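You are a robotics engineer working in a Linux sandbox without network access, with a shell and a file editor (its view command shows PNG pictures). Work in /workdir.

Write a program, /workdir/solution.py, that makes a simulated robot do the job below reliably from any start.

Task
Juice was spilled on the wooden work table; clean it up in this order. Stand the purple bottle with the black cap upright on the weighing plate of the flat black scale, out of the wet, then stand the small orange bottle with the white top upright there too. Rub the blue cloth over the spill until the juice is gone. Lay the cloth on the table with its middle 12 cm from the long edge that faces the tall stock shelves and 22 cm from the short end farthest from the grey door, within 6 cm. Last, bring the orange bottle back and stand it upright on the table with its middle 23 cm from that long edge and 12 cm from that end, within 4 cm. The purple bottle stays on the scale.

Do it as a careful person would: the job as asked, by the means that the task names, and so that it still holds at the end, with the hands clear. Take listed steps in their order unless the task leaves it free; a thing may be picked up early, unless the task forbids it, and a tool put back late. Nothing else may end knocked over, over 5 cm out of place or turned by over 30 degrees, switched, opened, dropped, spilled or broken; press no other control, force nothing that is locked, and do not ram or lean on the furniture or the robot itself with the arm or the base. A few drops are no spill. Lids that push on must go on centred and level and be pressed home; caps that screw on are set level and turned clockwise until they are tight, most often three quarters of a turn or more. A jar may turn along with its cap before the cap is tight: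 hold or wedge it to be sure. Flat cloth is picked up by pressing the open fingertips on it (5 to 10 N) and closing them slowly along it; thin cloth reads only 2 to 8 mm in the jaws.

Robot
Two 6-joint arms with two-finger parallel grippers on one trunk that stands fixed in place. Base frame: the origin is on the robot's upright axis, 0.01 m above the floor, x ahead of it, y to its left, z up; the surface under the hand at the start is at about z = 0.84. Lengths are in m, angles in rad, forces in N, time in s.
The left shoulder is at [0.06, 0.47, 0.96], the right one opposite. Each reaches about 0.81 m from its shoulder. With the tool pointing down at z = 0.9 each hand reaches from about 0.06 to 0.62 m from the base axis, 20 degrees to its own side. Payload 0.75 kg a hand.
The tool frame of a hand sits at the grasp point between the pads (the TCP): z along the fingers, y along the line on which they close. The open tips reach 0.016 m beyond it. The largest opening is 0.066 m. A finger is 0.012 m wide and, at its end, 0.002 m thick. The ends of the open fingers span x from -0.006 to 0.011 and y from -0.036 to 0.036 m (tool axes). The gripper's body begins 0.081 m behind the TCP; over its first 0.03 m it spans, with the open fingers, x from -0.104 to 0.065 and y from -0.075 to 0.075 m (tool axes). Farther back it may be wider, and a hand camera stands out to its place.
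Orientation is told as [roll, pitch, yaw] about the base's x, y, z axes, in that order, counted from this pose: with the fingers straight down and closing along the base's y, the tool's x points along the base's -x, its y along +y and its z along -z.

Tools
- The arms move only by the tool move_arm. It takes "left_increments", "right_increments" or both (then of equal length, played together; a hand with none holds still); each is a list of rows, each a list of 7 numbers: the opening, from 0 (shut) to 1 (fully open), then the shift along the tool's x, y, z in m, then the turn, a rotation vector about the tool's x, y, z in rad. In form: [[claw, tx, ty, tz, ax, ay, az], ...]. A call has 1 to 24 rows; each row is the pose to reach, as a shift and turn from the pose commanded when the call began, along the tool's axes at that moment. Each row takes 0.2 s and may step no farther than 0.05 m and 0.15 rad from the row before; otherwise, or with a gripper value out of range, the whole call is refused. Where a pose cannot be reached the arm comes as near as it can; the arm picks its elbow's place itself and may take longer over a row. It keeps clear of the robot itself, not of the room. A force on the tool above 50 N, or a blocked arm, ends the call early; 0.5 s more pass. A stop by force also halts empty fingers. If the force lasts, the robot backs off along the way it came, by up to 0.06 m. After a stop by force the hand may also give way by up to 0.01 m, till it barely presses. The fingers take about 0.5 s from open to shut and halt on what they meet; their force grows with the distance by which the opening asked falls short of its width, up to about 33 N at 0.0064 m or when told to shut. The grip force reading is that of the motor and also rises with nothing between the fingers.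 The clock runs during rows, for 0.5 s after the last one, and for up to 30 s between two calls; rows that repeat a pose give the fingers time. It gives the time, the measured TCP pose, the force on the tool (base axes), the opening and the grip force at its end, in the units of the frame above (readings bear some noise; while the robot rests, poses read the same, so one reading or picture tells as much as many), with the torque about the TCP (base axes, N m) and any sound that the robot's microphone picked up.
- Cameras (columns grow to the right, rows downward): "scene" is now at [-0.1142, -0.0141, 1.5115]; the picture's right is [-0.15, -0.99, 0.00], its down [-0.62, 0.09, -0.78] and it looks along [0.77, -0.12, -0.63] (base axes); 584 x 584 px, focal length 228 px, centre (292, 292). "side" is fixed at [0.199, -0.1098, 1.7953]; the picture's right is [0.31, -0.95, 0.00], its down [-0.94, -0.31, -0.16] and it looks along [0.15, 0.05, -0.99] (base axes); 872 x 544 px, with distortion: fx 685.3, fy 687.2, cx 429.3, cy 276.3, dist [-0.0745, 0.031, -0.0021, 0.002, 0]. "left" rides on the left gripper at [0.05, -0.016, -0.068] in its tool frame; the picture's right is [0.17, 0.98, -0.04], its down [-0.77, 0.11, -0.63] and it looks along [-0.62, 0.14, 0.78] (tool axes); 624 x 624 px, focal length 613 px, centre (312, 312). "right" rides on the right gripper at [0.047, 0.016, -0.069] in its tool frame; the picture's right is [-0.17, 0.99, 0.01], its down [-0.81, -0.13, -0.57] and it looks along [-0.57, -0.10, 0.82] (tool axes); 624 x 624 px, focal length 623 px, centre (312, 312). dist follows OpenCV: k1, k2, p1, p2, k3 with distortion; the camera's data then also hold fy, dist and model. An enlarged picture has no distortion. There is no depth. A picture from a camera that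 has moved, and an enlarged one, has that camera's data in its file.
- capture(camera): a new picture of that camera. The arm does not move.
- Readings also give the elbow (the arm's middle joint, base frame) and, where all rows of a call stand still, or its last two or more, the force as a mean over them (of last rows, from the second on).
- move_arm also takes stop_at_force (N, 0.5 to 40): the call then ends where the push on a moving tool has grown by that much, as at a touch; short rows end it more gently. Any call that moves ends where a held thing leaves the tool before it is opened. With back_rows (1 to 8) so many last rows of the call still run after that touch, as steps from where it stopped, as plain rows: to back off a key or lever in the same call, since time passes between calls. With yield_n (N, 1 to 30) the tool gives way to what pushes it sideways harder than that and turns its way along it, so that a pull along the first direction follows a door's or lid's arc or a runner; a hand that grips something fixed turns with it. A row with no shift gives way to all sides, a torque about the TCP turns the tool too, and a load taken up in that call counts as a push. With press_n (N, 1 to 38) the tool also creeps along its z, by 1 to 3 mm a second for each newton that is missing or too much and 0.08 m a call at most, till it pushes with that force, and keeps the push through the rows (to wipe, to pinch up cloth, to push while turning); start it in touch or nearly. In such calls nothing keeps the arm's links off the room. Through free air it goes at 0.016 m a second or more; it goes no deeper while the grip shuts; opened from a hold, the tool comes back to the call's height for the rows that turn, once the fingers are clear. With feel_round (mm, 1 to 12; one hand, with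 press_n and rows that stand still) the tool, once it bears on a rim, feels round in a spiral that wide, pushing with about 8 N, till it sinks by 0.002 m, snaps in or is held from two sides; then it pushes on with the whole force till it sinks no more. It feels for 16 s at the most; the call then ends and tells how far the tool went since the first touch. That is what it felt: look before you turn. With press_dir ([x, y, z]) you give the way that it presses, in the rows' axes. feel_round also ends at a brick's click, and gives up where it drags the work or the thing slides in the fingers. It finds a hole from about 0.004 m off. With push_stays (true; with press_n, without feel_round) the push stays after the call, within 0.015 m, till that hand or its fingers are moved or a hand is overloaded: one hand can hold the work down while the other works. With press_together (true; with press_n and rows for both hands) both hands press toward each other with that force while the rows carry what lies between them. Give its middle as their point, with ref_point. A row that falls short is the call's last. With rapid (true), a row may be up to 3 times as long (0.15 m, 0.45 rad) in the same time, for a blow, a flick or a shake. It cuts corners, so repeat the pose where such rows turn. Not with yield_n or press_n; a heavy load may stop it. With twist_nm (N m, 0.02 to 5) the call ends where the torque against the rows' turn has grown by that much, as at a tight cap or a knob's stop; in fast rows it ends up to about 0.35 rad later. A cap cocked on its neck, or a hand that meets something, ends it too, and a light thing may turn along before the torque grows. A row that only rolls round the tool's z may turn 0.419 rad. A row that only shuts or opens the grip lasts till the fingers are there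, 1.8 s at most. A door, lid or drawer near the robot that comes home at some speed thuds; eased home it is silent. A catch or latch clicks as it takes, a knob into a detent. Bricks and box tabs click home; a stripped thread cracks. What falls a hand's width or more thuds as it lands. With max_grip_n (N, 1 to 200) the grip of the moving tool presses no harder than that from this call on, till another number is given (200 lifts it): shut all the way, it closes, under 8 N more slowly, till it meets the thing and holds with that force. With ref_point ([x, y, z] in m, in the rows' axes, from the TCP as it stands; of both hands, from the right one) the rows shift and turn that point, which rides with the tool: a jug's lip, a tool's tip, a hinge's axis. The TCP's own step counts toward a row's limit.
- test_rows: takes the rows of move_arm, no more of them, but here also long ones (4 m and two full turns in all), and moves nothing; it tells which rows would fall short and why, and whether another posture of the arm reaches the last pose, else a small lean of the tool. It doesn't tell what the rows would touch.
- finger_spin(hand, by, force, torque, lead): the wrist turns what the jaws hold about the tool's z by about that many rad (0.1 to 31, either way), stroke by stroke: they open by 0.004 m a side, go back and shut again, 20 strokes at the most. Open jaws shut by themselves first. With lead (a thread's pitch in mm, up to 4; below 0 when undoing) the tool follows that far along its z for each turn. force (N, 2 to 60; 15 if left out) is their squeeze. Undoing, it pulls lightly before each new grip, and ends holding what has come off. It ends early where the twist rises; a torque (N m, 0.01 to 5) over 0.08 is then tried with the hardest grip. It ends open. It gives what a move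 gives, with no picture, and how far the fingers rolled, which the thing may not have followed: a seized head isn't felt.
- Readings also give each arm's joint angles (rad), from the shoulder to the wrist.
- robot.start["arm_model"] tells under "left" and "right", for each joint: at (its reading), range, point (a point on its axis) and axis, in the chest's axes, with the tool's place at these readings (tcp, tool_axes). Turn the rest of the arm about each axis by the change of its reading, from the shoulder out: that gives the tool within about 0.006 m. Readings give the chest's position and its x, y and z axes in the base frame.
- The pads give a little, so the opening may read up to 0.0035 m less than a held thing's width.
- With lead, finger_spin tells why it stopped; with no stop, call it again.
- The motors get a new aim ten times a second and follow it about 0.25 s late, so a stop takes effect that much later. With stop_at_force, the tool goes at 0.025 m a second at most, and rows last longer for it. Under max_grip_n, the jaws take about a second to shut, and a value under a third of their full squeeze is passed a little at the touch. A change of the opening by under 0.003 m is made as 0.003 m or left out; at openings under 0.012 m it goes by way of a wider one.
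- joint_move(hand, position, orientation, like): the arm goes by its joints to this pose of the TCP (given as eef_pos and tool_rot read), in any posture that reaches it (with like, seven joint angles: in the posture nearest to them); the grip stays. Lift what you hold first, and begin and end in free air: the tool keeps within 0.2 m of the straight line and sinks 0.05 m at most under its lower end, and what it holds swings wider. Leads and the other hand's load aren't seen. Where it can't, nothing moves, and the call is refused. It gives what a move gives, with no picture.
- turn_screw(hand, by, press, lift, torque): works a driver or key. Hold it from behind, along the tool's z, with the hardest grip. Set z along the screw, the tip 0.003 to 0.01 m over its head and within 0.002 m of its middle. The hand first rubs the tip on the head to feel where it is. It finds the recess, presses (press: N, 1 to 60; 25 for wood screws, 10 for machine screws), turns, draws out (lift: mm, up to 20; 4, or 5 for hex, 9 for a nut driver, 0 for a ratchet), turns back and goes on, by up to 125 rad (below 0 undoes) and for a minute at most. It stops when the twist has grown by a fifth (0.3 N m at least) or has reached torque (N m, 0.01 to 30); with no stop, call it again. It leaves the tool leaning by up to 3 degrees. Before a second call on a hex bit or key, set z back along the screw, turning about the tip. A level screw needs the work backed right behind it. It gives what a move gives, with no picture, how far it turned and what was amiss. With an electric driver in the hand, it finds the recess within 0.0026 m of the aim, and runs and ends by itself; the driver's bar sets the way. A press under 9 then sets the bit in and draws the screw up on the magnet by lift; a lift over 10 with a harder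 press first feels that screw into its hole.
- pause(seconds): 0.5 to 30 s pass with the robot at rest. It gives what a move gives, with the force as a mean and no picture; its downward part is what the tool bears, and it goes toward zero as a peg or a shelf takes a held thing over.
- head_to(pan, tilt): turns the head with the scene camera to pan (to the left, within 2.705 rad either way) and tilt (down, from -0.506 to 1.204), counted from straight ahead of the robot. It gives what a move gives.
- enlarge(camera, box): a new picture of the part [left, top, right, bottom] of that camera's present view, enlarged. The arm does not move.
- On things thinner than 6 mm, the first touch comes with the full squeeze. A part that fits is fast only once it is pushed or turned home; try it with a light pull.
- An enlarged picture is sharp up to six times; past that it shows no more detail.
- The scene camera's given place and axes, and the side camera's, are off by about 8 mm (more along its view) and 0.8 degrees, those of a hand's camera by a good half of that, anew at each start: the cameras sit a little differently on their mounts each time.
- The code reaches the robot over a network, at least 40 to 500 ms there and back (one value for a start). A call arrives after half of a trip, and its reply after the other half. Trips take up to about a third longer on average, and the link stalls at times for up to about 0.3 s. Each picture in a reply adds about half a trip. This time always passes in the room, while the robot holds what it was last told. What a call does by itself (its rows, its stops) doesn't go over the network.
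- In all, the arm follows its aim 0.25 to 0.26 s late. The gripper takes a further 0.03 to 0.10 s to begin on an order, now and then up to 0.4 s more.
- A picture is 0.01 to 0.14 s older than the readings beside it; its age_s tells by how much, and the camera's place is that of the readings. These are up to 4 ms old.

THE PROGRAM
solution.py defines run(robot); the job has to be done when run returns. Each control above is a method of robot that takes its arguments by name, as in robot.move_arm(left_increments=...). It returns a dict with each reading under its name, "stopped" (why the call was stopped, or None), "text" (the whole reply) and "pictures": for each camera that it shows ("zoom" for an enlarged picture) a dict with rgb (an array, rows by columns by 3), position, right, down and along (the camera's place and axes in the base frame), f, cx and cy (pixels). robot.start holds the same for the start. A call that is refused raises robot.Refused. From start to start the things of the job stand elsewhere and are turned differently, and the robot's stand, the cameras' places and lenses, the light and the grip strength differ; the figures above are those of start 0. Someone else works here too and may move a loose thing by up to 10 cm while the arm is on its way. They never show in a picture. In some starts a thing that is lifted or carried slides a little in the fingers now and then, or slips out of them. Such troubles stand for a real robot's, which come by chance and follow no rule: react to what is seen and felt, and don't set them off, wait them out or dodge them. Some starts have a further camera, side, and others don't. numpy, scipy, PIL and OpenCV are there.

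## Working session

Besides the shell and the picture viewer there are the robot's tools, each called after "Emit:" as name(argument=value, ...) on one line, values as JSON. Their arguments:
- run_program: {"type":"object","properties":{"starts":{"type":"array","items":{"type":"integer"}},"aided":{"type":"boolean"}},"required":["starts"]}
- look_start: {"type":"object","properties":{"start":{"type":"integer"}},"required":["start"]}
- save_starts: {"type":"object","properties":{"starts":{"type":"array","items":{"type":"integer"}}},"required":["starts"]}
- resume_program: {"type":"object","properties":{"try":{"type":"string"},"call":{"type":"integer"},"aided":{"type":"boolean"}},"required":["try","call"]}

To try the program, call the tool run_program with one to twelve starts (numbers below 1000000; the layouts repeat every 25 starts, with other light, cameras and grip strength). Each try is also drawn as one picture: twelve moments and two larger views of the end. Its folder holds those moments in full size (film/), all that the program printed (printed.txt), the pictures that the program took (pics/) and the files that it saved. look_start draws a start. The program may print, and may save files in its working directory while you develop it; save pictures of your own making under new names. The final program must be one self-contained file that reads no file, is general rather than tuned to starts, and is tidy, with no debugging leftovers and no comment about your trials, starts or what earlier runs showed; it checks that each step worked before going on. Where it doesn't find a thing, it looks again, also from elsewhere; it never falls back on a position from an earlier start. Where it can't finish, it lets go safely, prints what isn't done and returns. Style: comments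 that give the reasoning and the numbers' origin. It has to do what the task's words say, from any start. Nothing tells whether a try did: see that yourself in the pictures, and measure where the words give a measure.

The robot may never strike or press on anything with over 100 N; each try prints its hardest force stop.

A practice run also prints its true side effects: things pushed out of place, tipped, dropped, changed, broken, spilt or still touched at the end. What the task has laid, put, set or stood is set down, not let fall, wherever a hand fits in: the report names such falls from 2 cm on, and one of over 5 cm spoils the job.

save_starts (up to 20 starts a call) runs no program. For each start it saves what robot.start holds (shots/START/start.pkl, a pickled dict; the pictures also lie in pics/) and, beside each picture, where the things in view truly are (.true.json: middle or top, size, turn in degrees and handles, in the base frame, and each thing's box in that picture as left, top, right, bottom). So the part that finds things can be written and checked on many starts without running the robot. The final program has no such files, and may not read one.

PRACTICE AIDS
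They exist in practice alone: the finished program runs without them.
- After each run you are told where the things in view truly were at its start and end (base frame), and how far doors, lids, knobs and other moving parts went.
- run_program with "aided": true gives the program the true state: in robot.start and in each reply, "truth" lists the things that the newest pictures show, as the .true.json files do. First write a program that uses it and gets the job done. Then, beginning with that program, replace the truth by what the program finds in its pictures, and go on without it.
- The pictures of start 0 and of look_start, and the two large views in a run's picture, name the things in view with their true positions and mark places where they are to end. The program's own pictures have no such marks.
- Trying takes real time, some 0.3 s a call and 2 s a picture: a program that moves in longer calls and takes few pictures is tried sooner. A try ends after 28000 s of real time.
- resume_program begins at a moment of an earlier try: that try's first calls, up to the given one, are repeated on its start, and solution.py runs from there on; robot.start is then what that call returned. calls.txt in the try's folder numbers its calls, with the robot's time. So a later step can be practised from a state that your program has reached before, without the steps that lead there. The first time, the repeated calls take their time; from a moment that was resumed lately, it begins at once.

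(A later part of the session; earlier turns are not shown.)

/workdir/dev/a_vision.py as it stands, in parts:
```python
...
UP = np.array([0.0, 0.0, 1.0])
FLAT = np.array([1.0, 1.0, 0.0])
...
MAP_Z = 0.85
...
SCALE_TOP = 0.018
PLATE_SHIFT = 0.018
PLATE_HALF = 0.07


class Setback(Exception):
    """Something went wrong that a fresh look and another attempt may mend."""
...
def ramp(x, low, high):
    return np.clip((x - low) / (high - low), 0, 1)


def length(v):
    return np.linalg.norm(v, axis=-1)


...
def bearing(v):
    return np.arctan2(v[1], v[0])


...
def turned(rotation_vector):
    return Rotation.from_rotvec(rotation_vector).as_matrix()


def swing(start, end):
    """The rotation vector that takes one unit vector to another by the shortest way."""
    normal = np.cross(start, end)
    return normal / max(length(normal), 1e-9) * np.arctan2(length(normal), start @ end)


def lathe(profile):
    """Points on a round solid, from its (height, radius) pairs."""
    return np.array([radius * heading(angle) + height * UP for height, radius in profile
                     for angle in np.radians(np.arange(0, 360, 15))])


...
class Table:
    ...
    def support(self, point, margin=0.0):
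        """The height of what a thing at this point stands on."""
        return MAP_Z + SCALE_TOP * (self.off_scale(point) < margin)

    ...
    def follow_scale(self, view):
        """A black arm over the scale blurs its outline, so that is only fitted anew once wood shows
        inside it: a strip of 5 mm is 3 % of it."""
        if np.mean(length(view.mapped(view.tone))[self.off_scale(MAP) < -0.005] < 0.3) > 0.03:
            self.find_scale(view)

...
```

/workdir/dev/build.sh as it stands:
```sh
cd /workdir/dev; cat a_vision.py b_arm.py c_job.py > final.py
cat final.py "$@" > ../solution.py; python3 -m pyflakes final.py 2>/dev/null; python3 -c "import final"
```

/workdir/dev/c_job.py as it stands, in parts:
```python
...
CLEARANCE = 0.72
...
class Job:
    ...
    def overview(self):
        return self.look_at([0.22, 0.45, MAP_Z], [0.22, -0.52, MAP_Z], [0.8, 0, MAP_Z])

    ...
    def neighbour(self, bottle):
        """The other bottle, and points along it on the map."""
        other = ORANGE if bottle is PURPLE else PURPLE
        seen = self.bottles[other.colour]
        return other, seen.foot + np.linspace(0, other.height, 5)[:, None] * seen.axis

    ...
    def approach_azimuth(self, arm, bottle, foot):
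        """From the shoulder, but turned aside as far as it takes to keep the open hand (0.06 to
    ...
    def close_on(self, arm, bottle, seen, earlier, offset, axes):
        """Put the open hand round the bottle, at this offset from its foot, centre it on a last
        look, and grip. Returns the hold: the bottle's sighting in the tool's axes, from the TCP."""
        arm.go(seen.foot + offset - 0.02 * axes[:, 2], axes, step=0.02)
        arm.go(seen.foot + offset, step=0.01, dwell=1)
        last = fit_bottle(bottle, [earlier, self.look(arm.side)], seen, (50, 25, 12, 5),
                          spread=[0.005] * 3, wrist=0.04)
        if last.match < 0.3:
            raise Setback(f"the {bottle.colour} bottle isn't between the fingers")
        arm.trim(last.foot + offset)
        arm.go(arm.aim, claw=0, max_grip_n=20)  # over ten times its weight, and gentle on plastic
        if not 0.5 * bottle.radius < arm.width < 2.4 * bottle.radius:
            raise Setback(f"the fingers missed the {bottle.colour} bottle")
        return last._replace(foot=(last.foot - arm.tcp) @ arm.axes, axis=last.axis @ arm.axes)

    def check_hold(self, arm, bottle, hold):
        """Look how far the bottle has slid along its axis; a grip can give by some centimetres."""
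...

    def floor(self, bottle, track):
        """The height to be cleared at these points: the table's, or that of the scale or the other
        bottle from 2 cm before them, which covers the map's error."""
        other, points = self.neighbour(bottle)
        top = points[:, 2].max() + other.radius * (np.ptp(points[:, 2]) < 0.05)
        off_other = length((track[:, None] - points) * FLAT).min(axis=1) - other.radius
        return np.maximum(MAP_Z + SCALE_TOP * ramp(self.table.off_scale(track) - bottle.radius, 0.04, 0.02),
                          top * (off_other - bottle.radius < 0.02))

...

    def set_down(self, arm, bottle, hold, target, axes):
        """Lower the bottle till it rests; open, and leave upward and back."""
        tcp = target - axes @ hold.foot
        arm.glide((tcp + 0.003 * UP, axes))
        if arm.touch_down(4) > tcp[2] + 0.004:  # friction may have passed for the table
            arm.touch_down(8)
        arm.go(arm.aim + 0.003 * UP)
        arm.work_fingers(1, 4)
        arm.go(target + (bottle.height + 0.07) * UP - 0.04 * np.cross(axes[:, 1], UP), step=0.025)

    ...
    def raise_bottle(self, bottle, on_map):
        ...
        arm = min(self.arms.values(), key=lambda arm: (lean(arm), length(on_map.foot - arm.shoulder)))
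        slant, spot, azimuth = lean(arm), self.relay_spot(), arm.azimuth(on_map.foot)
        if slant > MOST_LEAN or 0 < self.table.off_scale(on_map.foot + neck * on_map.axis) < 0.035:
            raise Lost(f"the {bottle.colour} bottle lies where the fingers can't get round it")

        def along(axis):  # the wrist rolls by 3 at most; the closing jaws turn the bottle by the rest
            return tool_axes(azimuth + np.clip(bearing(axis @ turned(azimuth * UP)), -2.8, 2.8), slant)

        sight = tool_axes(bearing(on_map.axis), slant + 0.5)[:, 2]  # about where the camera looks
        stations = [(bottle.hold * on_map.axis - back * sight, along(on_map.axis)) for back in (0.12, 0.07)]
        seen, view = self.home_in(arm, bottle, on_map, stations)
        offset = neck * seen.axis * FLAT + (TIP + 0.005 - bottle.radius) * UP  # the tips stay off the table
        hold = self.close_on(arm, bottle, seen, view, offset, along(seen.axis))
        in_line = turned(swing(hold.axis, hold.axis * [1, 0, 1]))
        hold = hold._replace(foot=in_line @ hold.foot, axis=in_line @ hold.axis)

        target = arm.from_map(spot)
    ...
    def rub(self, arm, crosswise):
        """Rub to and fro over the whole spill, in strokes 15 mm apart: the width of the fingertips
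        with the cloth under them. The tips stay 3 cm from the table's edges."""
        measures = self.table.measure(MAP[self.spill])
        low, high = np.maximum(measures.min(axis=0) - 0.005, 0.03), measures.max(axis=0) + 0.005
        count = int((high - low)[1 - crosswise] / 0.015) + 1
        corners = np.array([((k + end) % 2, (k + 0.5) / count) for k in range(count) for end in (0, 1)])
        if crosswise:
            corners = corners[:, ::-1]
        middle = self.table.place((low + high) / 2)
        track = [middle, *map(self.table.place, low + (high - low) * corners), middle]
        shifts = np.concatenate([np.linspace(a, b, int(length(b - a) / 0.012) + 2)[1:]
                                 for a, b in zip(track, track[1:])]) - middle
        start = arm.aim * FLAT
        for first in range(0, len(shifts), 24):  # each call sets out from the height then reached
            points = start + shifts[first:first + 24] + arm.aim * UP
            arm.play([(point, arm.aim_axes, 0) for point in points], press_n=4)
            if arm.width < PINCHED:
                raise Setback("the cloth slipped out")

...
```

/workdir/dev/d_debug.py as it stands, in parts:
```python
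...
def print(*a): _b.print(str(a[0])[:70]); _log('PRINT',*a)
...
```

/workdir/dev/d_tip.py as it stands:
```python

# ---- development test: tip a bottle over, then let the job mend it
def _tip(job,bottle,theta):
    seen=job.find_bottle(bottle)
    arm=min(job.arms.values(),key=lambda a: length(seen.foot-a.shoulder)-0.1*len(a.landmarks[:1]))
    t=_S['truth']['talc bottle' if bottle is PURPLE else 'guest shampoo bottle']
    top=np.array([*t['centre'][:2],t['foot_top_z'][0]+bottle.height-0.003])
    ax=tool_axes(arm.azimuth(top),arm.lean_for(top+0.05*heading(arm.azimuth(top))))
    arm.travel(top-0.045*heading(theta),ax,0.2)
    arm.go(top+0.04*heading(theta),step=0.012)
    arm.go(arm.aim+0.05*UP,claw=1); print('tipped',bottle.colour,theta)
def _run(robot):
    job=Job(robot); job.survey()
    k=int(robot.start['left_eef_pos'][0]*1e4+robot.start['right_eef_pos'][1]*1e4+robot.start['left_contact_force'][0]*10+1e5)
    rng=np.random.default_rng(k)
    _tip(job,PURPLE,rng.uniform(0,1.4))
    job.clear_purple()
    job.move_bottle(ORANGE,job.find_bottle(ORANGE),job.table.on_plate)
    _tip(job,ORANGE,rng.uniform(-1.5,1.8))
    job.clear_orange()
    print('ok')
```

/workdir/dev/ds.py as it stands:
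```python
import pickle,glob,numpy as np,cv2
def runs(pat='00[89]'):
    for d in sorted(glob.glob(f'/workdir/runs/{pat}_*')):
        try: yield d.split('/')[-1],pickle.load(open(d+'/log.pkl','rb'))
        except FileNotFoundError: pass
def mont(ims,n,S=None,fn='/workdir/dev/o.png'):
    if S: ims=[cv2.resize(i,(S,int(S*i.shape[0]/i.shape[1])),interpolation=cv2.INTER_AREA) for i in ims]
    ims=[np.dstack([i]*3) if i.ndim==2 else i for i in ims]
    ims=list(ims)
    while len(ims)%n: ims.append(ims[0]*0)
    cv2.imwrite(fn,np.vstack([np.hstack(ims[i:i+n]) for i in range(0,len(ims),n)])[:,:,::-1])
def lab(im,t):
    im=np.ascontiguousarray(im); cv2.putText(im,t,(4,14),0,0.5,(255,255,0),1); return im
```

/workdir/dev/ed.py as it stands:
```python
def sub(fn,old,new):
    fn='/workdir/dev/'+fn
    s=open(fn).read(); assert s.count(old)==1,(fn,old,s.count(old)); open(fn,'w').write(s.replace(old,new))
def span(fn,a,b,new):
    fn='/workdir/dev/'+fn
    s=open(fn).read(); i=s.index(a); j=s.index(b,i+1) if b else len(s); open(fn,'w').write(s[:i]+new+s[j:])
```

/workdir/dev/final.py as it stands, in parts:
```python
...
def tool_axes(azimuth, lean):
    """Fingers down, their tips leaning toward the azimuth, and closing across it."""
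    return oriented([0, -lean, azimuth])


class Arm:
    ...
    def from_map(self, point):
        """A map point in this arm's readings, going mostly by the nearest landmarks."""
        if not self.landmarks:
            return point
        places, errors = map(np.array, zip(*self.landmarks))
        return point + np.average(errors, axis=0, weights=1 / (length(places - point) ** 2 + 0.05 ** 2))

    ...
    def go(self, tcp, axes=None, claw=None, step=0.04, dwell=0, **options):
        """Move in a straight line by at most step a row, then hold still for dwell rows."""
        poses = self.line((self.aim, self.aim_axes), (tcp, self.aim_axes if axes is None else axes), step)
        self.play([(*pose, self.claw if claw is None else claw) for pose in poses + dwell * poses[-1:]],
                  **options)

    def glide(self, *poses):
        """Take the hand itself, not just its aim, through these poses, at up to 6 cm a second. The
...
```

View /workdir/dev/o.png

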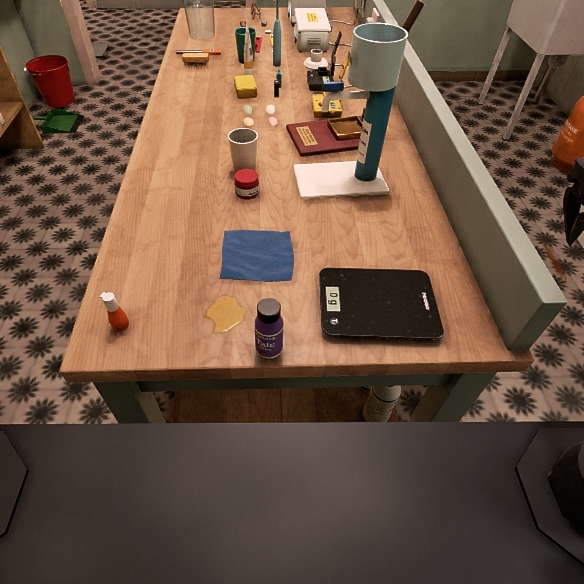

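```bash
cd /workdir/dev && python3 - <<'E'
from ed import *
sub('a_vision.py','''PLATE_HALF = 0.07
''','''PLATE_HALF = 0.07
DISPLAY = np.array([0.086, 0.0])
TARE_BUTTON = np.array([0.086, 0.055])
''')
sub('a_vision.py','''def lathe(profile):''','''def polyline(corners, step):
    """Points from corner to corner, at most a step apart."""
    return np.concatenate([corners[:1], *(np.linspace(a, b, int(length(b - a) / step) + 2)[1:]
                                          for a, b in zip(corners, corners[1:]))])


def lathe(profile):''')
sub('c_job.py','''        shifts = np.concatenate([np.linspace(a, b, int(length(b - a) / 0.012) + 2)[1:]
                                 for a, b in zip(track, track[1:])]) - middle
''','''        shifts = polyline(track, 0.012)[1:] - middle
''')
span('c_job.py','''    def floor(self, bottle, track):''','''    def set_down(''','''    def route(self, bottle, start, end):
        """Points 1 cm apart for the bottle's foot, by way of the display if it would come near the
        tare button. They have the height to be cleared: the table's, or that of the scale or the
        other bottle from 2 cm before them, which covers the map's error."""
        display, button = self.table.scale + [DISPLAY, TARE_BUTTON] @ self.table.scale_axes
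        track = polyline([start, end], 0.01)
        if length((track - button) * FLAT).min() < bottle.radius + 0.018:
            track = polyline([start, display, end], 0.01)
        other, points = self.neighbour(bottle)
        top = points[:, 2].max() + other.radius * (np.ptp(points[:, 2]) < 0.05)
        off_other = length((track[:, None] - points) * FLAT).min(axis=1) - other.radius - bottle.radius
        off_scale = self.table.off_scale(track) - bottle.radius
        track[:, 2] = np.maximum(MAP_Z + SCALE_TOP * ramp(off_scale, 0.04, 0.02), top * (off_other < 0.02))
        return track

    def carry(self, arm, bottle, hold, start, goal):
        """Take the gripped bottle from start to goal() and stand it there. It goes low, in legs that
        end over level ground: after about 0.08, or just before a step. Its hold and the scale may
        shift on the way, so both are looked at before each leg."""
        axes, lift = arm.axes, CLEARANCE * bottle.radius * UP
        level = (arm.tcp + axes @ hold.foot - start) * UP  # the foot has just shown the true height
        arm.glide((arm.tcp + lift, axes))
        for _ in range(15):
            hold = self.check_hold(arm, bottle, hold)
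            if goal()[2] > MAP_Z:
                self.table.follow_scale(self.overview())
            error = (arm.from_map(goal()) - goal()) * FLAT + level
            foot = arm.tcp + arm.axes @ hold.foot - error
            if length((goal() - foot) * FLAT) < 0.012:
                return self.set_down(arm, bottle, hold, goal() + error, axes)
            track = self.route(bottle, foot, goal())
            turn = self.approach_azimuth(arm, bottle, goal()) - bearing(np.cross(axes[:, 1], UP))
            frames = turned(np.linspace(0, turn * UP, len(track))) @ axes
            poses = list(zip(track + error + lift - frames @ hold.foot, frames))
            low = track[:, 2] <= self.table.support(track, -bottle.radius)
            end = next((k for k in range(2, len(track) - 2) if low[k] and (k >= 8 or not low[k + 1])), -1)
            arm.glide(*poses[:end], poses[end])
            axes = frames[end]
        raise Setback(f"the {bottle.colour} bottle's place keeps changing")

''')
sub('c_job.py','''        arm.go(seen.foot + offset - 0.02 * axes[:, 2], axes, step=0.02)
        arm.go(seen.foot + offset, step=0.01, dwell=1)
''','''        arm.glide((seen.foot + offset - 0.02 * axes[:, 2], axes), (seen.foot + offset, axes))
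        arm.go(arm.aim)  # lets the hand settle for the picture
''')
span('c_job.py','''        def along(axis):''','''        sight = tool_axes''','''        def along(axis):  # the wrist rolls by 3 at most; the closing jaws turn the bottle by the rest
            roll = bearing(on_map.axis @ turned(azimuth * UP)) + swing(on_map.axis, axis)[2]
            return tool_axes(azimuth + np.clip(roll, -2.8, 2.8), slant)

''')
E
grep -n "trim" *.py | grep -v final | head; sh build.sh d_debug.py d_tip.py
```

```text
b_arm.py:153:    def trim(self, tcp):
c_job.py:194:        arm.trim(last.foot + offset)
d_slip.py:28:            arm.go(p+0.02*UP,axes,1,step=0.02); arm.go(p,step=0.01); arm.trim(p); arm.trim(p)
```

Emit:
run_program(starts=[100,102,105,107,109,113], aided=true)

```text
start 100: the program ran to its end; ended at 357 s after 265 calls; force stops 0; side effects: none; picture: runs/028_start100/film.png
truly, at the start (base frame, m): talc bottle middle [0.333, -0.033, 0.898], turned 146.0 degrees; table scale pan top [0.441, -0.231, 0.858], turned -176.0 degrees; guest shampoo bottle middle [0.49, 0.207, 0.877], turned -144.0 degrees; blue cleaning cloth middle [0.574, 0.022, 0.841], its own corners [[0.646, 0.103, 0.841], [0.499, 0.093, 0.841], [0.505, -0.054, 0.841], [0.652, -0.044, 0.841]], 100% lying open; work table top [1.224, 0.285, 0.84], turned -174.0 degrees; talc cap middle [0.333, -0.033, 0.95], turned 146.0 degrees; table scale tare button middle [0.379, -0.131, 0.859], slid to -0.0 (shut 0.0, open 0.002); table scale middle [0.44, -0.213, 0.849], turned -176.0 degrees; guest shampoo flip top middle [0.489, 0.208, 0.919], turned to -0.0 degrees (shut 0.0, open 150.0)
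truly, at the end (base frame, m): talc bottle middle [0.471, -0.251, 0.916], turned 6.0 degrees; table scale pan top [0.441, -0.231, 0.858], turned -176.0 degrees; guest shampoo bottle middle [0.401, -0.21, 0.895], turned 178.0 degrees; blue cleaning cloth middle [0.574, 0.023, 0.841], its own corners [[0.646, 0.103, 0.841], [0.499, 0.093, 0.842], [0.505, -0.054, 0.841], [0.652, -0.044, 0.841]], 100% lying open; work table top [1.224, 0.285, 0.84], turned -174.0 degrees; talc cap middle [0.471, -0.251, 0.968], turned 6.0 degrees; guest shampoo flip top middle [0.401, -0.209, 0.937], turned to -0.0 degrees (shut 0.0, open 150.0); table scale middle [0.44, -0.213, 0.849], turned -176.0 degrees; table scale tare button middle [0.379, -0.131, 0.859], slid to -0.0 (shut 0.0, open 0.002)
truly, parts that move: table scale tare button slides from 0 (shut) to 2 (open) mm: -0 at the start, -0 to -0 on the way, -0 at the end; guest shampoo flip top turns from 0 (shut) to 150 (open) degrees: -0 at the start, -0 to -0 on the way, -0 at the end; plasters drawer slides from 0 (shut) to 272 (open) mm: 0 at the start, 0 to 0 on the way, 0 at the end; water softener tap turns from 0 (shut) to 90 (open) degrees: 0 at the start, 0 to 0 on the way, 0 at the end; nail care drawer slides from 0 (shut) to 272 (open) mm: 0 at the start, 0 to 0 on the way, 0 at the end
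tipped
tipped
Trying again: stopped in row 12 (right hand): the held thing left the 
ok

start 102: the program ran to its end; ended at 181 s after 134 calls; force stops 0; side effects: none; picture: runs/028_start102/film.png
truly, at the start (base frame, m): talc bottle middle [0.436, -0.09, 0.907], turned 90.0 degrees; table scale pan top [0.459, -0.276, 0.867], turned 175.0 degrees; guest shampoo bottle middle [0.5, 0.088, 0.886], turned 79.0 degrees; blue cleaning cloth middle [0.594, -0.035, 0.85], its own corners [[0.673, 0.038, 0.85], [0.526, 0.042, 0.85], [0.518, -0.105, 0.85], [0.665, -0.109, 0.85]], 100% lying open; work table top [1.267, 0.164, 0.849], turned -180.0 degrees; talc cap middle [0.436, -0.09, 0.959], turned 90.0 degrees; guest shampoo flip top middle [0.501, 0.088, 0.928], turned to -0.0 degrees (shut 0.0, open 150.0); table scale tare button middle [0.412, -0.167, 0.868], slid to -0.0 (shut 0.0, open 0.002); table scale middle [0.46, -0.258, 0.858], turned 175.0 degrees
truly, at the end (base frame, m): talc bottle middle [0.372, 0.137, 0.907], turned 126.0 degrees; table scale pan top [0.459, -0.276, 0.867], turned 175.0 degrees; guest shampoo bottle middle [0.5, 0.088, 0.886], turned 79.0 degrees; blue cleaning cloth middle [0.597, -0.035, 0.85], its own corners [[0.673, 0.041, 0.85], [0.526, 0.04, 0.851], [0.523, -0.107, 0.85], [0.67, -0.107, 0.851]], 100% lying open; work table top [1.267, 0.164, 0.849], turned -180.0 degrees; talc cap middle [0.372, 0.137, 0.959], turned 126.0 degrees; guest shampoo flip top middle [0.501, 0.088, 0.928], turned to -0.0 degrees (shut 0.0, open 150.0); table scale tare button middle [0.412, -0.167, 0.868], slid to -0.0 (shut 0.0, open 0.002); plasters drawer middle [0.637, 0.157, 0.724], slid to 0.0 (shut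 0.0, open 0.272); table scale middle [0.46, -0.258, 0.858], turned 175.0 degrees
truly, parts that move: guest shampoo flip top turns from 0 (shut) to 150 (open) degrees: -0 at the start, -0 to -0 on the way, -0 at the end; table scale tare button slides from 0 (shut) to 2 (open) mm: -0 at the start, -0 to -0 on the way, -0 at the end; plasters drawer slides from 0 (shut) to 272 (open) mm: 0 at the start, 0 to 0 on the way, 0 at the end; water softener tap turns from 0 (shut) to 90 (open) degrees: 0 at the start, 0 to 0 on the way, 0 at the end
tipped
Trying again: the purple bottle has been moved
Trying again: the purple bottle has been moved
Trying again: the purple bottle has been moved
Trying again: the purple bottle has been moved
Trying again: the purple bottle has been moved
Trying again: the purple bottle has been moved
Traceback (most recent call last):
  File "solution.py", line 1331, in

start 105: the program ran to its end; ended at 251 s after 210 calls; force stops 0; side effects: talc tipped; picture: runs/028_start105/film.png
truly, at the start (base frame, m): talc bottle middle [0.394, -0.168, 0.906], turned 96.0 degrees; table scale pan top [0.433, -0.34, 0.866], turned 178.0 degrees; guest shampoo bottle middle [0.508, 0.054, 0.885], turned 92.0 degrees; blue cleaning cloth middle [0.583, -0.109, 0.849], its own corners [[0.665, -0.04, 0.849], [0.518, -0.029, 0.849], [0.503, -0.175, 0.849], [0.65, -0.186, 0.849]], 100% lying open; work table top [1.263, 0.059, 0.848], turned 177.0 degrees; talc cap middle [0.394, -0.168, 0.958], turned 96.0 degrees; table scale tare button middle [0.382, -0.234, 0.867], slid to -0.0 (shut 0.0, open 0.002); table scale middle [0.434, -0.322, 0.857], turned 178.0 degrees; guest shampoo flip top middle [0.51, 0.054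, 0.927], turned to -0.0 degrees (shut 0.0, open 150.0)
truly, at the end (base frame, m): talc bottle middle [0.61, -0.448, 0.871], turned -95.0 degrees; table scale pan top [0.433, -0.34, 0.866], turned 178.0 degrees; guest shampoo bottle middle [0.39, -0.322, 0.903], turned -60.0 degrees; blue cleaning cloth middle [0.583, -0.109, 0.849], its own corners [[0.665, -0.04, 0.849], [0.518, -0.029, 0.849], [0.503, -0.175, 0.849], [0.65, -0.186, 0.849]], 100% lying open; work table top [1.263, 0.059, 0.848], turned 177.0 degrees; guest shampoo flip top middle [0.389, -0.323, 0.945], turned to -0.0 degrees (shut 0.0, open 150.0); table scale middle [0.434, -0.322, 0.857], turned 178.0 degrees; table scale tare button middle [0.382, -0.234, 0.867], slid to -0.0 (shut 0.0, open 0.002); talc cap middle [0.662, -0.453, 0.871], turned -95.0 degrees
truly, parts that move: table scale tare button slides from 0 (shut) to 2 (open) mm: -0 at the start, -0 to -0 on the way, -0 at the end; guest shampoo flip top turns from 0 (shut) to 150 (open) degrees: -0 at the start, -0 to -0 on the way, -0 at the end; plasters drawer slides from 0 (shut) to 272 (open) mm: 0 at the start, 0 to 0 on the way, 0 at the end; water softener tap turns from 0 (shut) to 90 (open) degrees: 0 at the start, 0 to 0 on the way, 0 at the end
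tipped
Trying again: the arm fell short of a pose
tipped
ok

start 107: the program ran to its end; ended at 221 s after 148 calls; force stops 0; side effects: table shampoo tipped; picture: runs/028_start107/film.png
truly, at the start (base frame, m): talc bottle middle [0.433, -0.058, 0.903], turned 110.0 degrees; table scale pan top [0.392, -0.273, 0.863], turned -176.0 degrees; guest shampoo bottle middle [0.301, 0.191, 0.882], turned 171.0 degrees; blue cleaning cloth middle [0.544, -0.024, 0.846], its own corners [[0.622, 0.05, 0.846], [0.475, 0.053, 0.846], [0.468, -0.094, 0.846], [0.615, -0.097, 0.846]], 100% lying open; work table top [1.215, 0.179, 0.845], turned -180.0 degrees; talc cap middle [0.433, -0.058, 0.955], turned 110.0 degrees; table scale tare button middle [0.33, -0.172, 0.864], slid to -0.0 (shut 0.0, open 0.002); guest shampoo flip top middle [0.302, 0.192, 0.924], turned to -0.0 degrees (shut 0.0, open 150.0); table scale middle [0.391, -0.255, 0.854], turned -176.0 degrees; water softener tap middle [0.748, -0.193, 1.08], turned to 0.0 degrees (shut 0.0, open 90.0)
truly, at the end (base frame, m): talc bottle middle [0.472, -0.266, 0.921], turned 73.0 degrees; table scale pan top [0.392, -0.273, 0.863], turned -176.0 degrees; guest shampoo bottle middle [0.448, 0.061, 0.86], turned -105.0 degrees; blue cleaning cloth middle [0.576, -0.015, 0.846], its own corners [[0.659, 0.052, 0.846], [0.514, 0.067, 0.847], [0.495, -0.078, 0.846], [0.64, -0.094, 0.846]], 100% lying open; work table top [1.215, 0.179, 0.845], turned -180.0 degrees; talc cap middle [0.472, -0.266, 0.973], turned 73.0 degrees; table scale tare button middle [0.33, -0.173, 0.864], slid to -0.0 (shut 0.0, open 0.002); table scale middle [0.391, -0.255, 0.854], turned -176.0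 degrees; guest shampoo flip top middle [0.463, 0.023, 0.855], turned to -0.0 degrees (shut 0.0, open 150.0); water softener tap middle [0.748, -0.193, 1.08], turned to 0.0 degrees (shut 0.0, open 90.0); water softener middle [0.76, -0.234, 1.013], turned -164.0 degrees; face cream lid middle [0.766, 0.001, 0.888], turned -180.0 degrees; face cream jar middle [0.766, 0.001, 0.868], turned -180.0 degrees
truly, parts that move: table scale tare button slides from 0 (shut) to 2 (open) mm: -0 at the start, -0 to -0 on the way, -0 at the end; guest shampoo flip top turns from 0 (shut) to 150 (open) degrees: -0 at the start, -0 to -0 on the way, -0 at the end; water softener tap turns from 0 (shut) to 90 (open) degrees: 0 at the start, 0 to 0 on the way, 0 at the end; plasters drawer slides from 0 (shut) to 272 (open) mm: 0 at the start, 0 to 0 on the way, 0 at the end
tipped
tipped
Trying again: stopped in row 12 (right hand): the held thing left the 
Traceback (most recent call last):
  File "solution.py", line 1195, in

start 109: the program ran to its end; ended at 320 s after 185 calls; force stops 0; side effects: table shampoo tipped; picture: runs/028_start109/film.png
truly, at the start (base frame, m): talc bottle middle [0.443, -0.096, 0.913], turned -120.0 degrees; table scale pan top [0.43, -0.288, 0.873], turned 171.0 degrees; guest shampoo bottle middle [0.569, 0.11, 0.892], turned 51.0 degrees; blue cleaning cloth middle [0.612, -0.081, 0.856], its own corners [[0.698, -0.016, 0.856], [0.552, 0.003, 0.856], [0.528, -0.142, 0.856], [0.675, -0.162, 0.856]], 100% lying open; work table top [1.302, 0.044, 0.855], turned 174.0 degrees; talc cap middle [0.443, -0.096, 0.965], turned -120.0 degrees; table scale tare button middle [0.392, -0.176, 0.874], slid to -0.0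 (shut 0.0, open 0.002); table scale middle [0.433, -0.27, 0.864], turned 171.0 degrees; guest shampoo flip top middle [0.569, 0.109, 0.934], turned to -0.0 degrees (shut 0.0, open 150.0)
truly, at the end (base frame, m): talc bottle middle [0.452, -0.313, 0.931], turned -161.0 degrees; table scale pan top [0.43, -0.288, 0.873], turned 171.0 degrees; guest shampoo bottle middle [0.443, 0.019, 0.87], turned -24.0 degrees; blue cleaning cloth middle [0.612, -0.081, 0.856], its own corners [[0.698, -0.016, 0.856], [0.552, 0.003, 0.856], [0.528, -0.142, 0.856], [0.675, -0.162, 0.856]], 100% lying open; work table top [1.302, 0.044, 0.855], turned 174.0 degrees; talc cap middle [0.452, -0.313, 0.983], turned -161.0 degrees; table scale middle [0.433, -0.27, 0.864], turned 171.0 degrees; table scale tare button middle [0.392, -0.176, 0.874], slid to -0.0 (shut 0.0, open 0.002)
truly, parts that move: table scale tare button slides from 0 (shut) to 2 (open) mm: -0 at the start, -0 to -0 on the way, -0 at the end; guest shampoo flip top turns from 0 (shut) to 150 (open) degrees: -0 at the start, -0 to -0 on the way, 0 at the end; water softener tap turns from 0 (shut) to 90 (open) degrees: 0 at the start, 0 to 0 on the way, 0 at the end
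tipped
tipped
Trying again: the orange bottle isn't where it was
Trying again: the orange bottle isn't where it was
Trying again: the orange bottle isn't where it was
Trying again: the orange bottle isn't where it was
Trying again: the orange bottle isn't where it was
Trying again: the orange bottle isn't where it was
Trying again: the orange bottle isn't where it was
Trying again: the orange bottle isn't where it was
Traceback (most recent call last):
  File "solution.py", line 1331, in

start 113: the program ran to its end; ended at 356 s after 270 calls; force stops 0; side effects: none; picture: runs/028_start113/film.png
truly, at the start (base frame, m): talc bottle middle [0.455, -0.103, 0.906], turned -161.0 degrees; table scale pan top [0.414, -0.281, 0.866], turned 176.0 degrees; guest shampoo bottle middle [0.435, 0.216, 0.885], turned -127.0 degrees; blue cleaning cloth middle [0.574, -0.064, 0.849], its own corners [[0.66, 0.0, 0.849], [0.514, 0.02, 0.849], [0.491, -0.126, 0.849], [0.637, -0.145, 0.849]], 100% lying open; work table top [1.264, 0.063, 0.848], turned 174.0 degrees; talc cap middle [0.455, -0.103, 0.958], turned -161.0 degrees; table scale tare button middle [0.366, -0.174, 0.867], slid to -0.0 (shut 0.0, open 0.002); guest shampoo flip top middle [0.434, 0.217, 0.926], turned to -0.0 degrees (shut 0.0, open 150.0); table scale middle [0.415, -0.263, 0.857], turned 176.0 degrees
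truly, at the end (base frame, m): talc bottle middle [0.439, -0.312, 0.924], turned -88.0 degrees; table scale pan top [0.414, -0.281, 0.866], turned 176.0 degrees; guest shampoo bottle middle [0.374, -0.261, 0.903], turned -155.0 degrees; blue cleaning cloth middle [0.579, -0.066, 0.849], its own corners [[0.662, 0.002, 0.849], [0.516, 0.015, 0.849], [0.499, -0.129, 0.849], [0.645, -0.144, 0.849]], 100% lying open; work table top [1.264, 0.063, 0.848], turned 174.0 degrees; talc cap middle [0.439, -0.312, 0.976], turned -88.0 degrees; guest shampoo flip top middle [0.373, -0.26, 0.944], turned to -0.0 degrees (shut 0.0, open 150.0); table scale middle [0.415, -0.263, 0.857], turned 176.0 degrees; table scale tare button middle [0.366, -0.174, 0.867], slid to -0.0 (shut 0.0, open 0.002)
truly, parts that move: table scale tare button slides from 0 (shut) to 2 (open) mm: -0 at the start, -0 to -0 on the way, -0 at the end; guest shampoo flip top turns from 0 (shut) to 150 (open) degrees: -0 at the start, -0 to -0 on the way, -0 at the end; water softener tap turns from 0 (shut) to 90 (open) degrees: 0 at the start, 0 to 0 on the way, 0 at the end; plasters drawer slides from 0 (shut) to 272 (open) mm: 0 at the start, 0 to 0 on the way, 0 at the end
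tipped
tipped
ok
```

```bash
cd /workdir/runs && f(){ grep -E "$2" 028_start$1/out.txt | grep -v '\.pic' | sed -e 's/ C\[[^]]*\]\/[0-9.]*//' -e 's/wrist\[[^]]*\]//' -e 's/meas\[.*plate\[[^]]*\]//' | cut -c1-175; }; echo 102; f 102 "fit_bottle|find_bottle|PRINT|postures" | sed -n 5,26p; echo 109; f 109 "fit_bottle|find_bottle|PRINT|postures|sight_b" | grep -A14 "tipped orange"; echo 107; f 107 "." | grep -A42 "tipped orange" | tail -30; tail -3 028_start107/out.txt
```

```text
102
  27.2 PRINT tipped purple 0.0032314009632940397
  32.0 postures upright 0.50 lying 0.77
  32.0 find_bottle purple foot[ 0.454 -0.083  0.873] axis[ 1.   -0.04  0.06]  m=0.77  P[0.525 -0.091 0.849]/89 O[0.500 0.088 0.849]/0
  43.4 fit_bottle right foot[ 0.451 -0.098  0.864] axis[ 1.   -0.09 -0.  ]  m=0.73
  43.4 fit_bottle scene foot[ 0.454 -0.083  0.873] axis[ 1.   -0.04  0.06]  m=0.49
  43.4 PRINT Trying again: the purple bottle has been moved
  49.2 postures upright 0.53 lying 0.77
  49.2 find_bottle purple foot[ 0.454 -0.083  0.873] axis[ 1.   -0.04  0.06]  m=0.77  P[0.525 -0.091 0.849]/89 O[0.500 0.088 0.849]/0
  55.6 fit_bottle right foot[ 0.451 -0.093  0.864] axis[ 1.   -0.06 -0.  ]  m=0.74
  55.6 fit_bottle scene foot[ 0.454 -0.083  0.873] axis[ 1.   -0.04  0.06]  m=0.51
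  55.6 PRINT Trying again: the purple bottle has been moved
  61.4 postures upright 0.50 lying 0.78
  61.4 find_bottle purple foot[ 0.454 -0.083  0.873] axis[ 1.   -0.04  0.06]  m=0.78  P[0.525 -0.091 0.849]/89 O[0.500 0.088 0.849]/0
  67.7 fit_bottle right foot[ 0.45  -0.097  0.865] axis[ 1.   -0.09 -0.01]  m=0.72
  67.7 fit_bottle scene foot[ 0.454 -0.083  0.873] axis[ 1.   -0.05  0.05]  m=0.51
  67.7 PRINT Trying again: the purple bottle has been moved
  73.5 postures upright 0.51 lying 0.75
  73.5 find_bottle purple foot[ 0.454 -0.083  0.873] axis[ 1.   -0.04  0.06]  m=0.75  P[0.525 -0.091 0.849]/89 O[0.500 0.088 0.849]/0
  79.7 fit_bottle right foot[ 0.452 -0.092  0.864] axis[ 1.   -0.05 -0.  ]  m=0.76
  79.7 fit_bottle scene foot[ 0.454 -0.083  0.873] axis[ 1.   -0.05  0.04]  m=0.51
  79.7 PRINT Trying again: the purple bottle has been moved
  85.5 postures upright 0.53 lying 0.79
109
 181.5 PRINT tipped orange 1.7172792370982197
 187.7 postures upright 0.18 lying 0.59
 187.7 find_bottle orange foot[ 0.439 -0.016  0.866] axis[-0.01  1.    0.09]  m=0.59  P[0.452 -0.313 0.873]/0 O[0.443 0.019 0.842]/97
 196.6 fit_bottle left foot[ 0.437 -0.014  0.865] axis[0.04 1.   0.07]  m=0.22
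 196.6 PRINT Trying again: the orange bottle isn't where it was
 204.0 postures upright 0.17 lying 0.62
 204.0 find_bottle orange foot[ 0.439 -0.016  0.866] axis[-0.01  1.    0.1 ]  m=0.62  P[0.452 -0.313 0.873]/0 O[0.443 0.019 0.842]/97
 212.9 fit_bottle left foot[ 0.435 -0.013  0.868] axis[0.02 1.   0.05]  m=0.21
 212.9 PRINT Trying again: the orange bottle isn't where it was
 220.4 postures upright 0.17 lying 0.62
 220.4 find_bottle orange foot[ 0.439 -0.016  0.866] axis[-0.01  1.    0.09]  m=0.62  P[0.452 -0.313 0.873]/0 O[0.443 0.019 0.842]/97
 229.4 fit_bottle left foot[ 0.437 -0.017  0.854] axis[0.   0.98 0.18]  m=0.26
 229.4 PRINT Trying again: the orange bottle isn't where it was
 236.9 postures upright 0.19 lying 0.60
 236.9 find_bottle orange foot[ 0.439 -0.016  0.866] axis[-0.01  1.    0.1 ]  m=0.60  P[0.452 -0.313 0.873]/0 O[0.443 0.019 0.842]/97
107
 199.3 fit_bottle scene foot[ 0.387 -0.231  0.884] axis[0.66 0.75 0.08]  m=0.49
 202.1 .mv r home_in<raise_bottle<stand 4 [ 0.399 -0.227  0.939] f 7 w 0.0657  P[0.468 -0.262 0.863]/0 O[0.409 -0.214 0.852]/97  
 202.1 fit_bottle right foot[ 0.386 -0.24   0.868] axis[0.67 0.72 0.18]  m=0.67
 205.6 .mv r glide<close_on<raise_bottle 10 [ 0.426 -0.198  0.879] f 25 w 0.0657  P[0.472 -0.266 0.863]/0 O[0.409 -0.214 0.852]/97  
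 206.6 .mv r close_on<raise_bottle<stand 1 [ 0.426 -0.198  0.879] f 27 w 0.0657  P[0.472 -0.266 0.863]/0 O[0.409 -0.214 0.852]/97  
 206.6 fit_bottle right foot[ 0.386 -0.242  0.873] axis[0.69 0.72 0.04]  m=0.65
 208.3 .mv r trim<close_on<raise_bottle 1 [ 0.426 -0.199  0.879] f 28 w 0.0658  P[0.472 -0.266 0.863]/0 O[0.409 -0.214 0.852]/97  
 210.8 .mv r close_on<raise_bottle<stand 1 [ 0.425 -0.202  0.879] f 15 w 0.0215  P[0.472 -0.266 0.863]/0 O[0.406 -0.218 0.852]/96  
 214.6 .mv r glide<raise_bottle<stand 24 [ 0.388 -0.139  0.901] f 10 w 0.0  P[0.472 -0.266 0.863]/0 O[0.356 -0.139 0.844]/112 STOP stopped in row 12 (right hand): the held thi
 214.6 PRINT Trying again: stopped in row 12 (right hand): the held thing left the tool; the commanded pose is now the measured one
 216.6 .mv r work_fingers<let_go<free_hands 5 [ 0.388 -0.139  0.901] f 10 w 0.0658  P[0.472 -0.266 0.863]/0 O[0.453 0.063 0.836]/96  
 218.2 .mv r rise<let_go<free_hands 5 [ 0.385 -0.141  0.998] f 7 w 0.0658  P[0.472 -0.266 0.863]/0 O[0.448 0.061 0.838]/97  ['right hand out of reach, approached as far as the
 219.3 .mv r rise<let_go<free_hands 2 [ 0.384 -0.142  1.003] f 14 w 0.0658  P[0.472 -0.266 0.863]/0 O[0.448 0.061 0.838]/97  ['right hand out of reach, approached as far as th
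 220.3 .mv r rise<let_go<free_hands 2 [ 0.383 -0.143  1.008] f 32 w 0.0658  P[0.472 -0.266 0.863]/0 O[0.448 0.061 0.838]/97  ['right hand out of reach, approached as far as th
 220.3 PRINT Traceback (most recent call last):
  File "solution.py", line 1195, in mending
    yield
  File "solution.py", line 1036, in stand
    self.raise_bottle(bottle, seen)
    ~~~~~~~~~~~~~~~~~^^^^^^^^^^^^^^
  File "solution.py", line 1020, in raise_bottle
    arm.glide(*way, (above, tool_axes(azimuth + 0.5 * forward, slant)))
    ~~~~~~~~~^^^^^^^^^^^^^^^^^^^^^^^^^^^^^^^^^^^^^^^^^^^^^^^^^^^^^^^^^^
  File "solution.py", line 625, in glide
    self.play(rows)
    ~~~~~~~~~^^^^^^
  File "solution.py", line 590, in play
    raise Setback(reply["stopped"] or "the arm fell short of a pose")
<run_path>.Setback: stopped in row 12 (right hand): the held thing left the tool; the commanded pose is now the measured one
During handling of the above exception, another exception occurred:
    raise Lost(f"the {arm.side} arm is stuck")
<run_path>.Lost: the right arm is stuck
```

```bash
cd /workdir/dev && python3 - <<'E'
import ds,numpy as np,pickle
from PIL import Image
ims=[]
for name,L in ds.runs('028'):
    if name[-3:] in('109','107','100'):
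        E=[e for e in L if e['cam']!='scene' and 'raise_bottle' in e['tag'] and not e['tag'].startswith('calib')]
        E={'109':E[-1:],'107':E[-3:],'100':[e for e in E if e['tag'].startswith('close_on')][-4:]}[name[-3:]]
        for e in E: ims.append(np.array(Image.fromarray(e['pic']['rgb']).resize((360,360)))); print(name,e['t'],e['tag'])
ims+= [ims[0]*0]*(-len(ims)%4)
Image.fromarray(np.vstack([np.hstack(ims[i:i+4]) for i in range(0,len(ims),4)])).save('o.png')
m,_=pickle.load(open('/workdir/runs/028_start100/mv.pkl','rb')); print([j['range'] for j in m['left']['joints']] if 'joints' in m['left'] else m['left'].keys())
E
cd ../runs; f(){ grep -E "$2" 028_start$1/out.txt | grep -v '\.pic' | sed -e 's/ C\[[^]]*\]\/[0-9.]*//' -e 's/wrist\[[^]]*\]//' -e 's/meas\[.*plate\[[^]]*\]//' | cut -c1-150; }; f 100 . | grep -B7 -A2 "Trying again"; f 105 . | grep -B2 "Trying again"
```

```text
028_start100 48.6 close_on<raise_bottle<stand
028_start100 212.7 close_on<raise_bottle<stand
028_start100 246.2 close_on<raise_bottle<stand
028_start100 279.3 close_on<raise_bottle<stand
028_start107 199.3 home_in<raise_bottle<stand
028_start107 202.1 home_in<raise_bottle<stand
028_start107 206.6 close_on<raise_bottle<stand
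028_start109 312.3 home_in<raise_bottle<stand
dict_keys(['at', 'range', 'point', 'axis', 'slides', 'tcp', 'tool_axes'])
 208.7 fit_bottle right foot[ 0.433 -0.009  0.86 ] axis[ 1.    0.01 -0.1 ]  m=0.69
 211.8 .mv r glide<close_on<raise_bottle 10 [ 0.486 -0.009  0.86 ] f 29 w 0.0659  P[0.471 -0.251 0.858]/0 O[0.468 -0.003 0.835]/95  
 212.7 .mv r close_on<raise_bottle<stand 1 [ 0.487 -0.009  0.86 ] f 30 w 0.0659  P[0.471 -0.251 0.858]/0 O[0.468 -0.003 0.835]/95  
 212.7 fit_bottle right foot[ 0.431 -0.009  0.862] axis[ 0.99  0.03 -0.11]  m=0.61
 213.9 .mv r trim<close_on<raise_bottle 1 [ 0.489 -0.007  0.867] f 33 w 0.0659  P[0.471 -0.251 0.858]/0 O[0.468 -0.003 0.835]/95  
 216.0 .mv r close_on<raise_bottle<stand 1 [ 0.49  -0.006  0.867] f 21 w 0.0195  P[0.471 -0.251 0.858]/0 O[0.469 -0.003 0.833]/96  
 219.6 .mv r glide<raise_bottle<stand 24 [ 0.421 -0.003  0.891] f 5 w 0.0  P[0.471 -0.251 0.858]/0 O[0.450 0.001 0.832]/96 STOP stopped in row 12 (rig
 219.6 PRINT Trying again: stopped in row 12 (right hand): the held thing left the tool; the commanded pose is now the measured one
 221.8 .mv r work_fingers<let_go<free_hands 5 [ 0.42  -0.004  0.89 ] f 21 w 0.0659  P[0.471 -0.251 0.858]/0 O[0.450 0.001 0.832]/97  
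 223.5 .mv r rise<let_go<free_hands 5 [ 0.414 -0.015  1.056] f 12 w 0.0659  P[0.471 -0.251 0.858]/0 O[0.450 0.001 0.832]/97  
  58.0 .mv r work_fingers<let_go<raise_bottle 5 [0.362 0.037 0.869] f 28 w 0.0657  P[0.354 0.045 0.839]/90 O[0.508 0.054 0.848]/0  
  59.6 .mv r rise<let_go<raise_bottle 6 [0.341 0.004 1.01 ] f 7 w 0.0657  P[0.354 0.045 0.839]/90 O[0.508 0.054 0.848]/0  ['right hand out of reach, a
  59.6 PRINT Trying again: the arm fell short of a pose
```

View /workdir/dev/o.png

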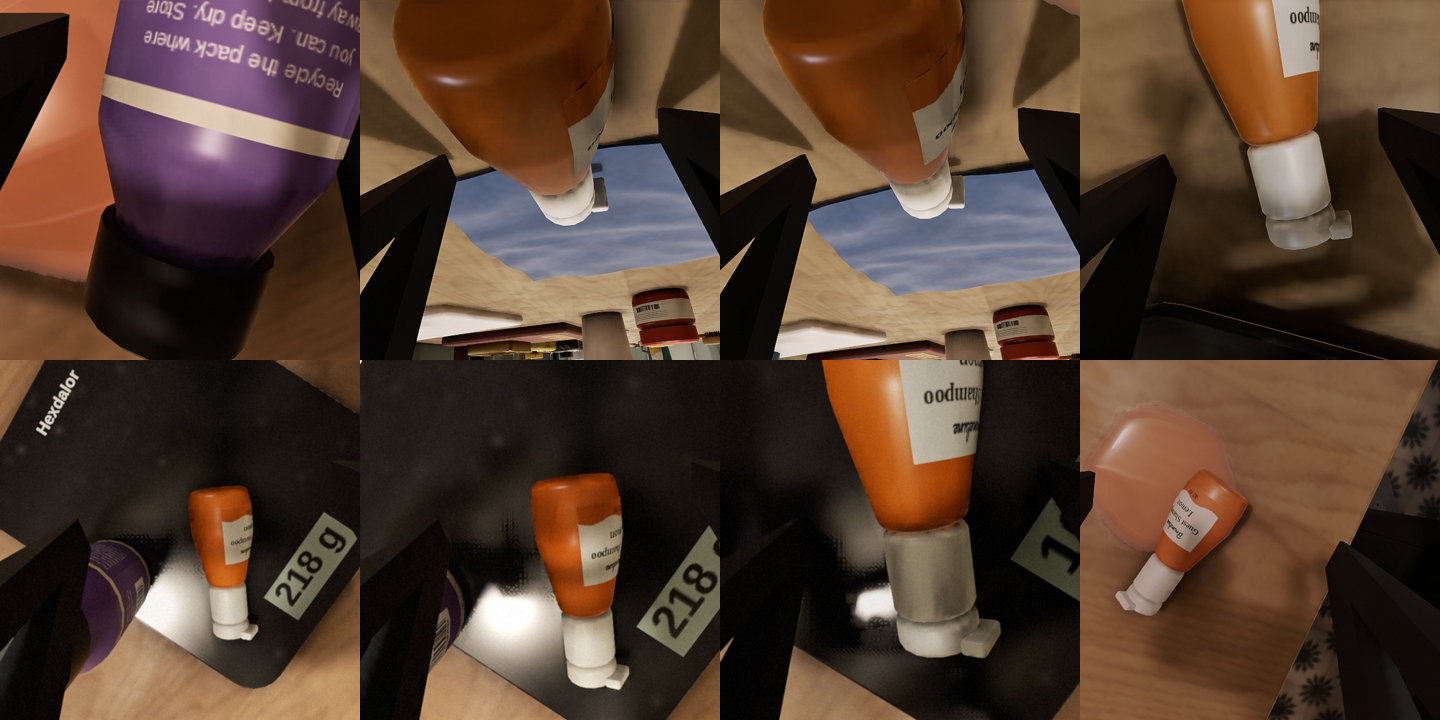

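```bash
cd /workdir/dev && grep -h "fit_bottle \(left\|right\)" ../runs/0{16,18,27}_*/out.txt | sed 's/.*m=//' | sort -n | head -12 | tr '\n' ' '; echo; echo scene; grep -h "fit_bottle scene" ../runs/0{16,18,27}_*/out.txt | sed 's/.*m=//' | sort -n | head -30 | tr '\n' ' '; echo; echo stale; grep -h -B2 "Trying again" ../runs/017_*/out.txt | grep fit_bottle | sed 's/foot.*m=//' | tr '\n' ' '
```

```text
0.60 0.61 0.63 0.63 0.64 0.64 0.67 0.67 0.67 0.68 0.68 0.68 
scene
0.18 0.21 0.37 0.43 0.43 0.48 0.52 0.55 0.63 0.66 0.66 0.66 0.66 0.66 0.69 0.69 0.70 0.70 0.71 0.71 0.71 0.71 0.72 0.72 0.73 0.73 0.73 0.73 0.74 0.74 
stale
  33.9 fit_bottle scene 0.00  110.6 fit_bottle scene 0.20   21.0 fit_bottle scene 0.15   77.0 fit_bottle scene 0.00   20.1 fit_bottle scene 0.00   68.0 fit_bottle left 0.00   28.5 fit_bottle scene 0.14   90.1 fit_bottle left 0.00   29.2 fit_bottle right 0.00   91.2 fit_bottle scene 0.00   30.9 fit_bottle scene 0.00  104.0 fit_bottle left 0.00 
```

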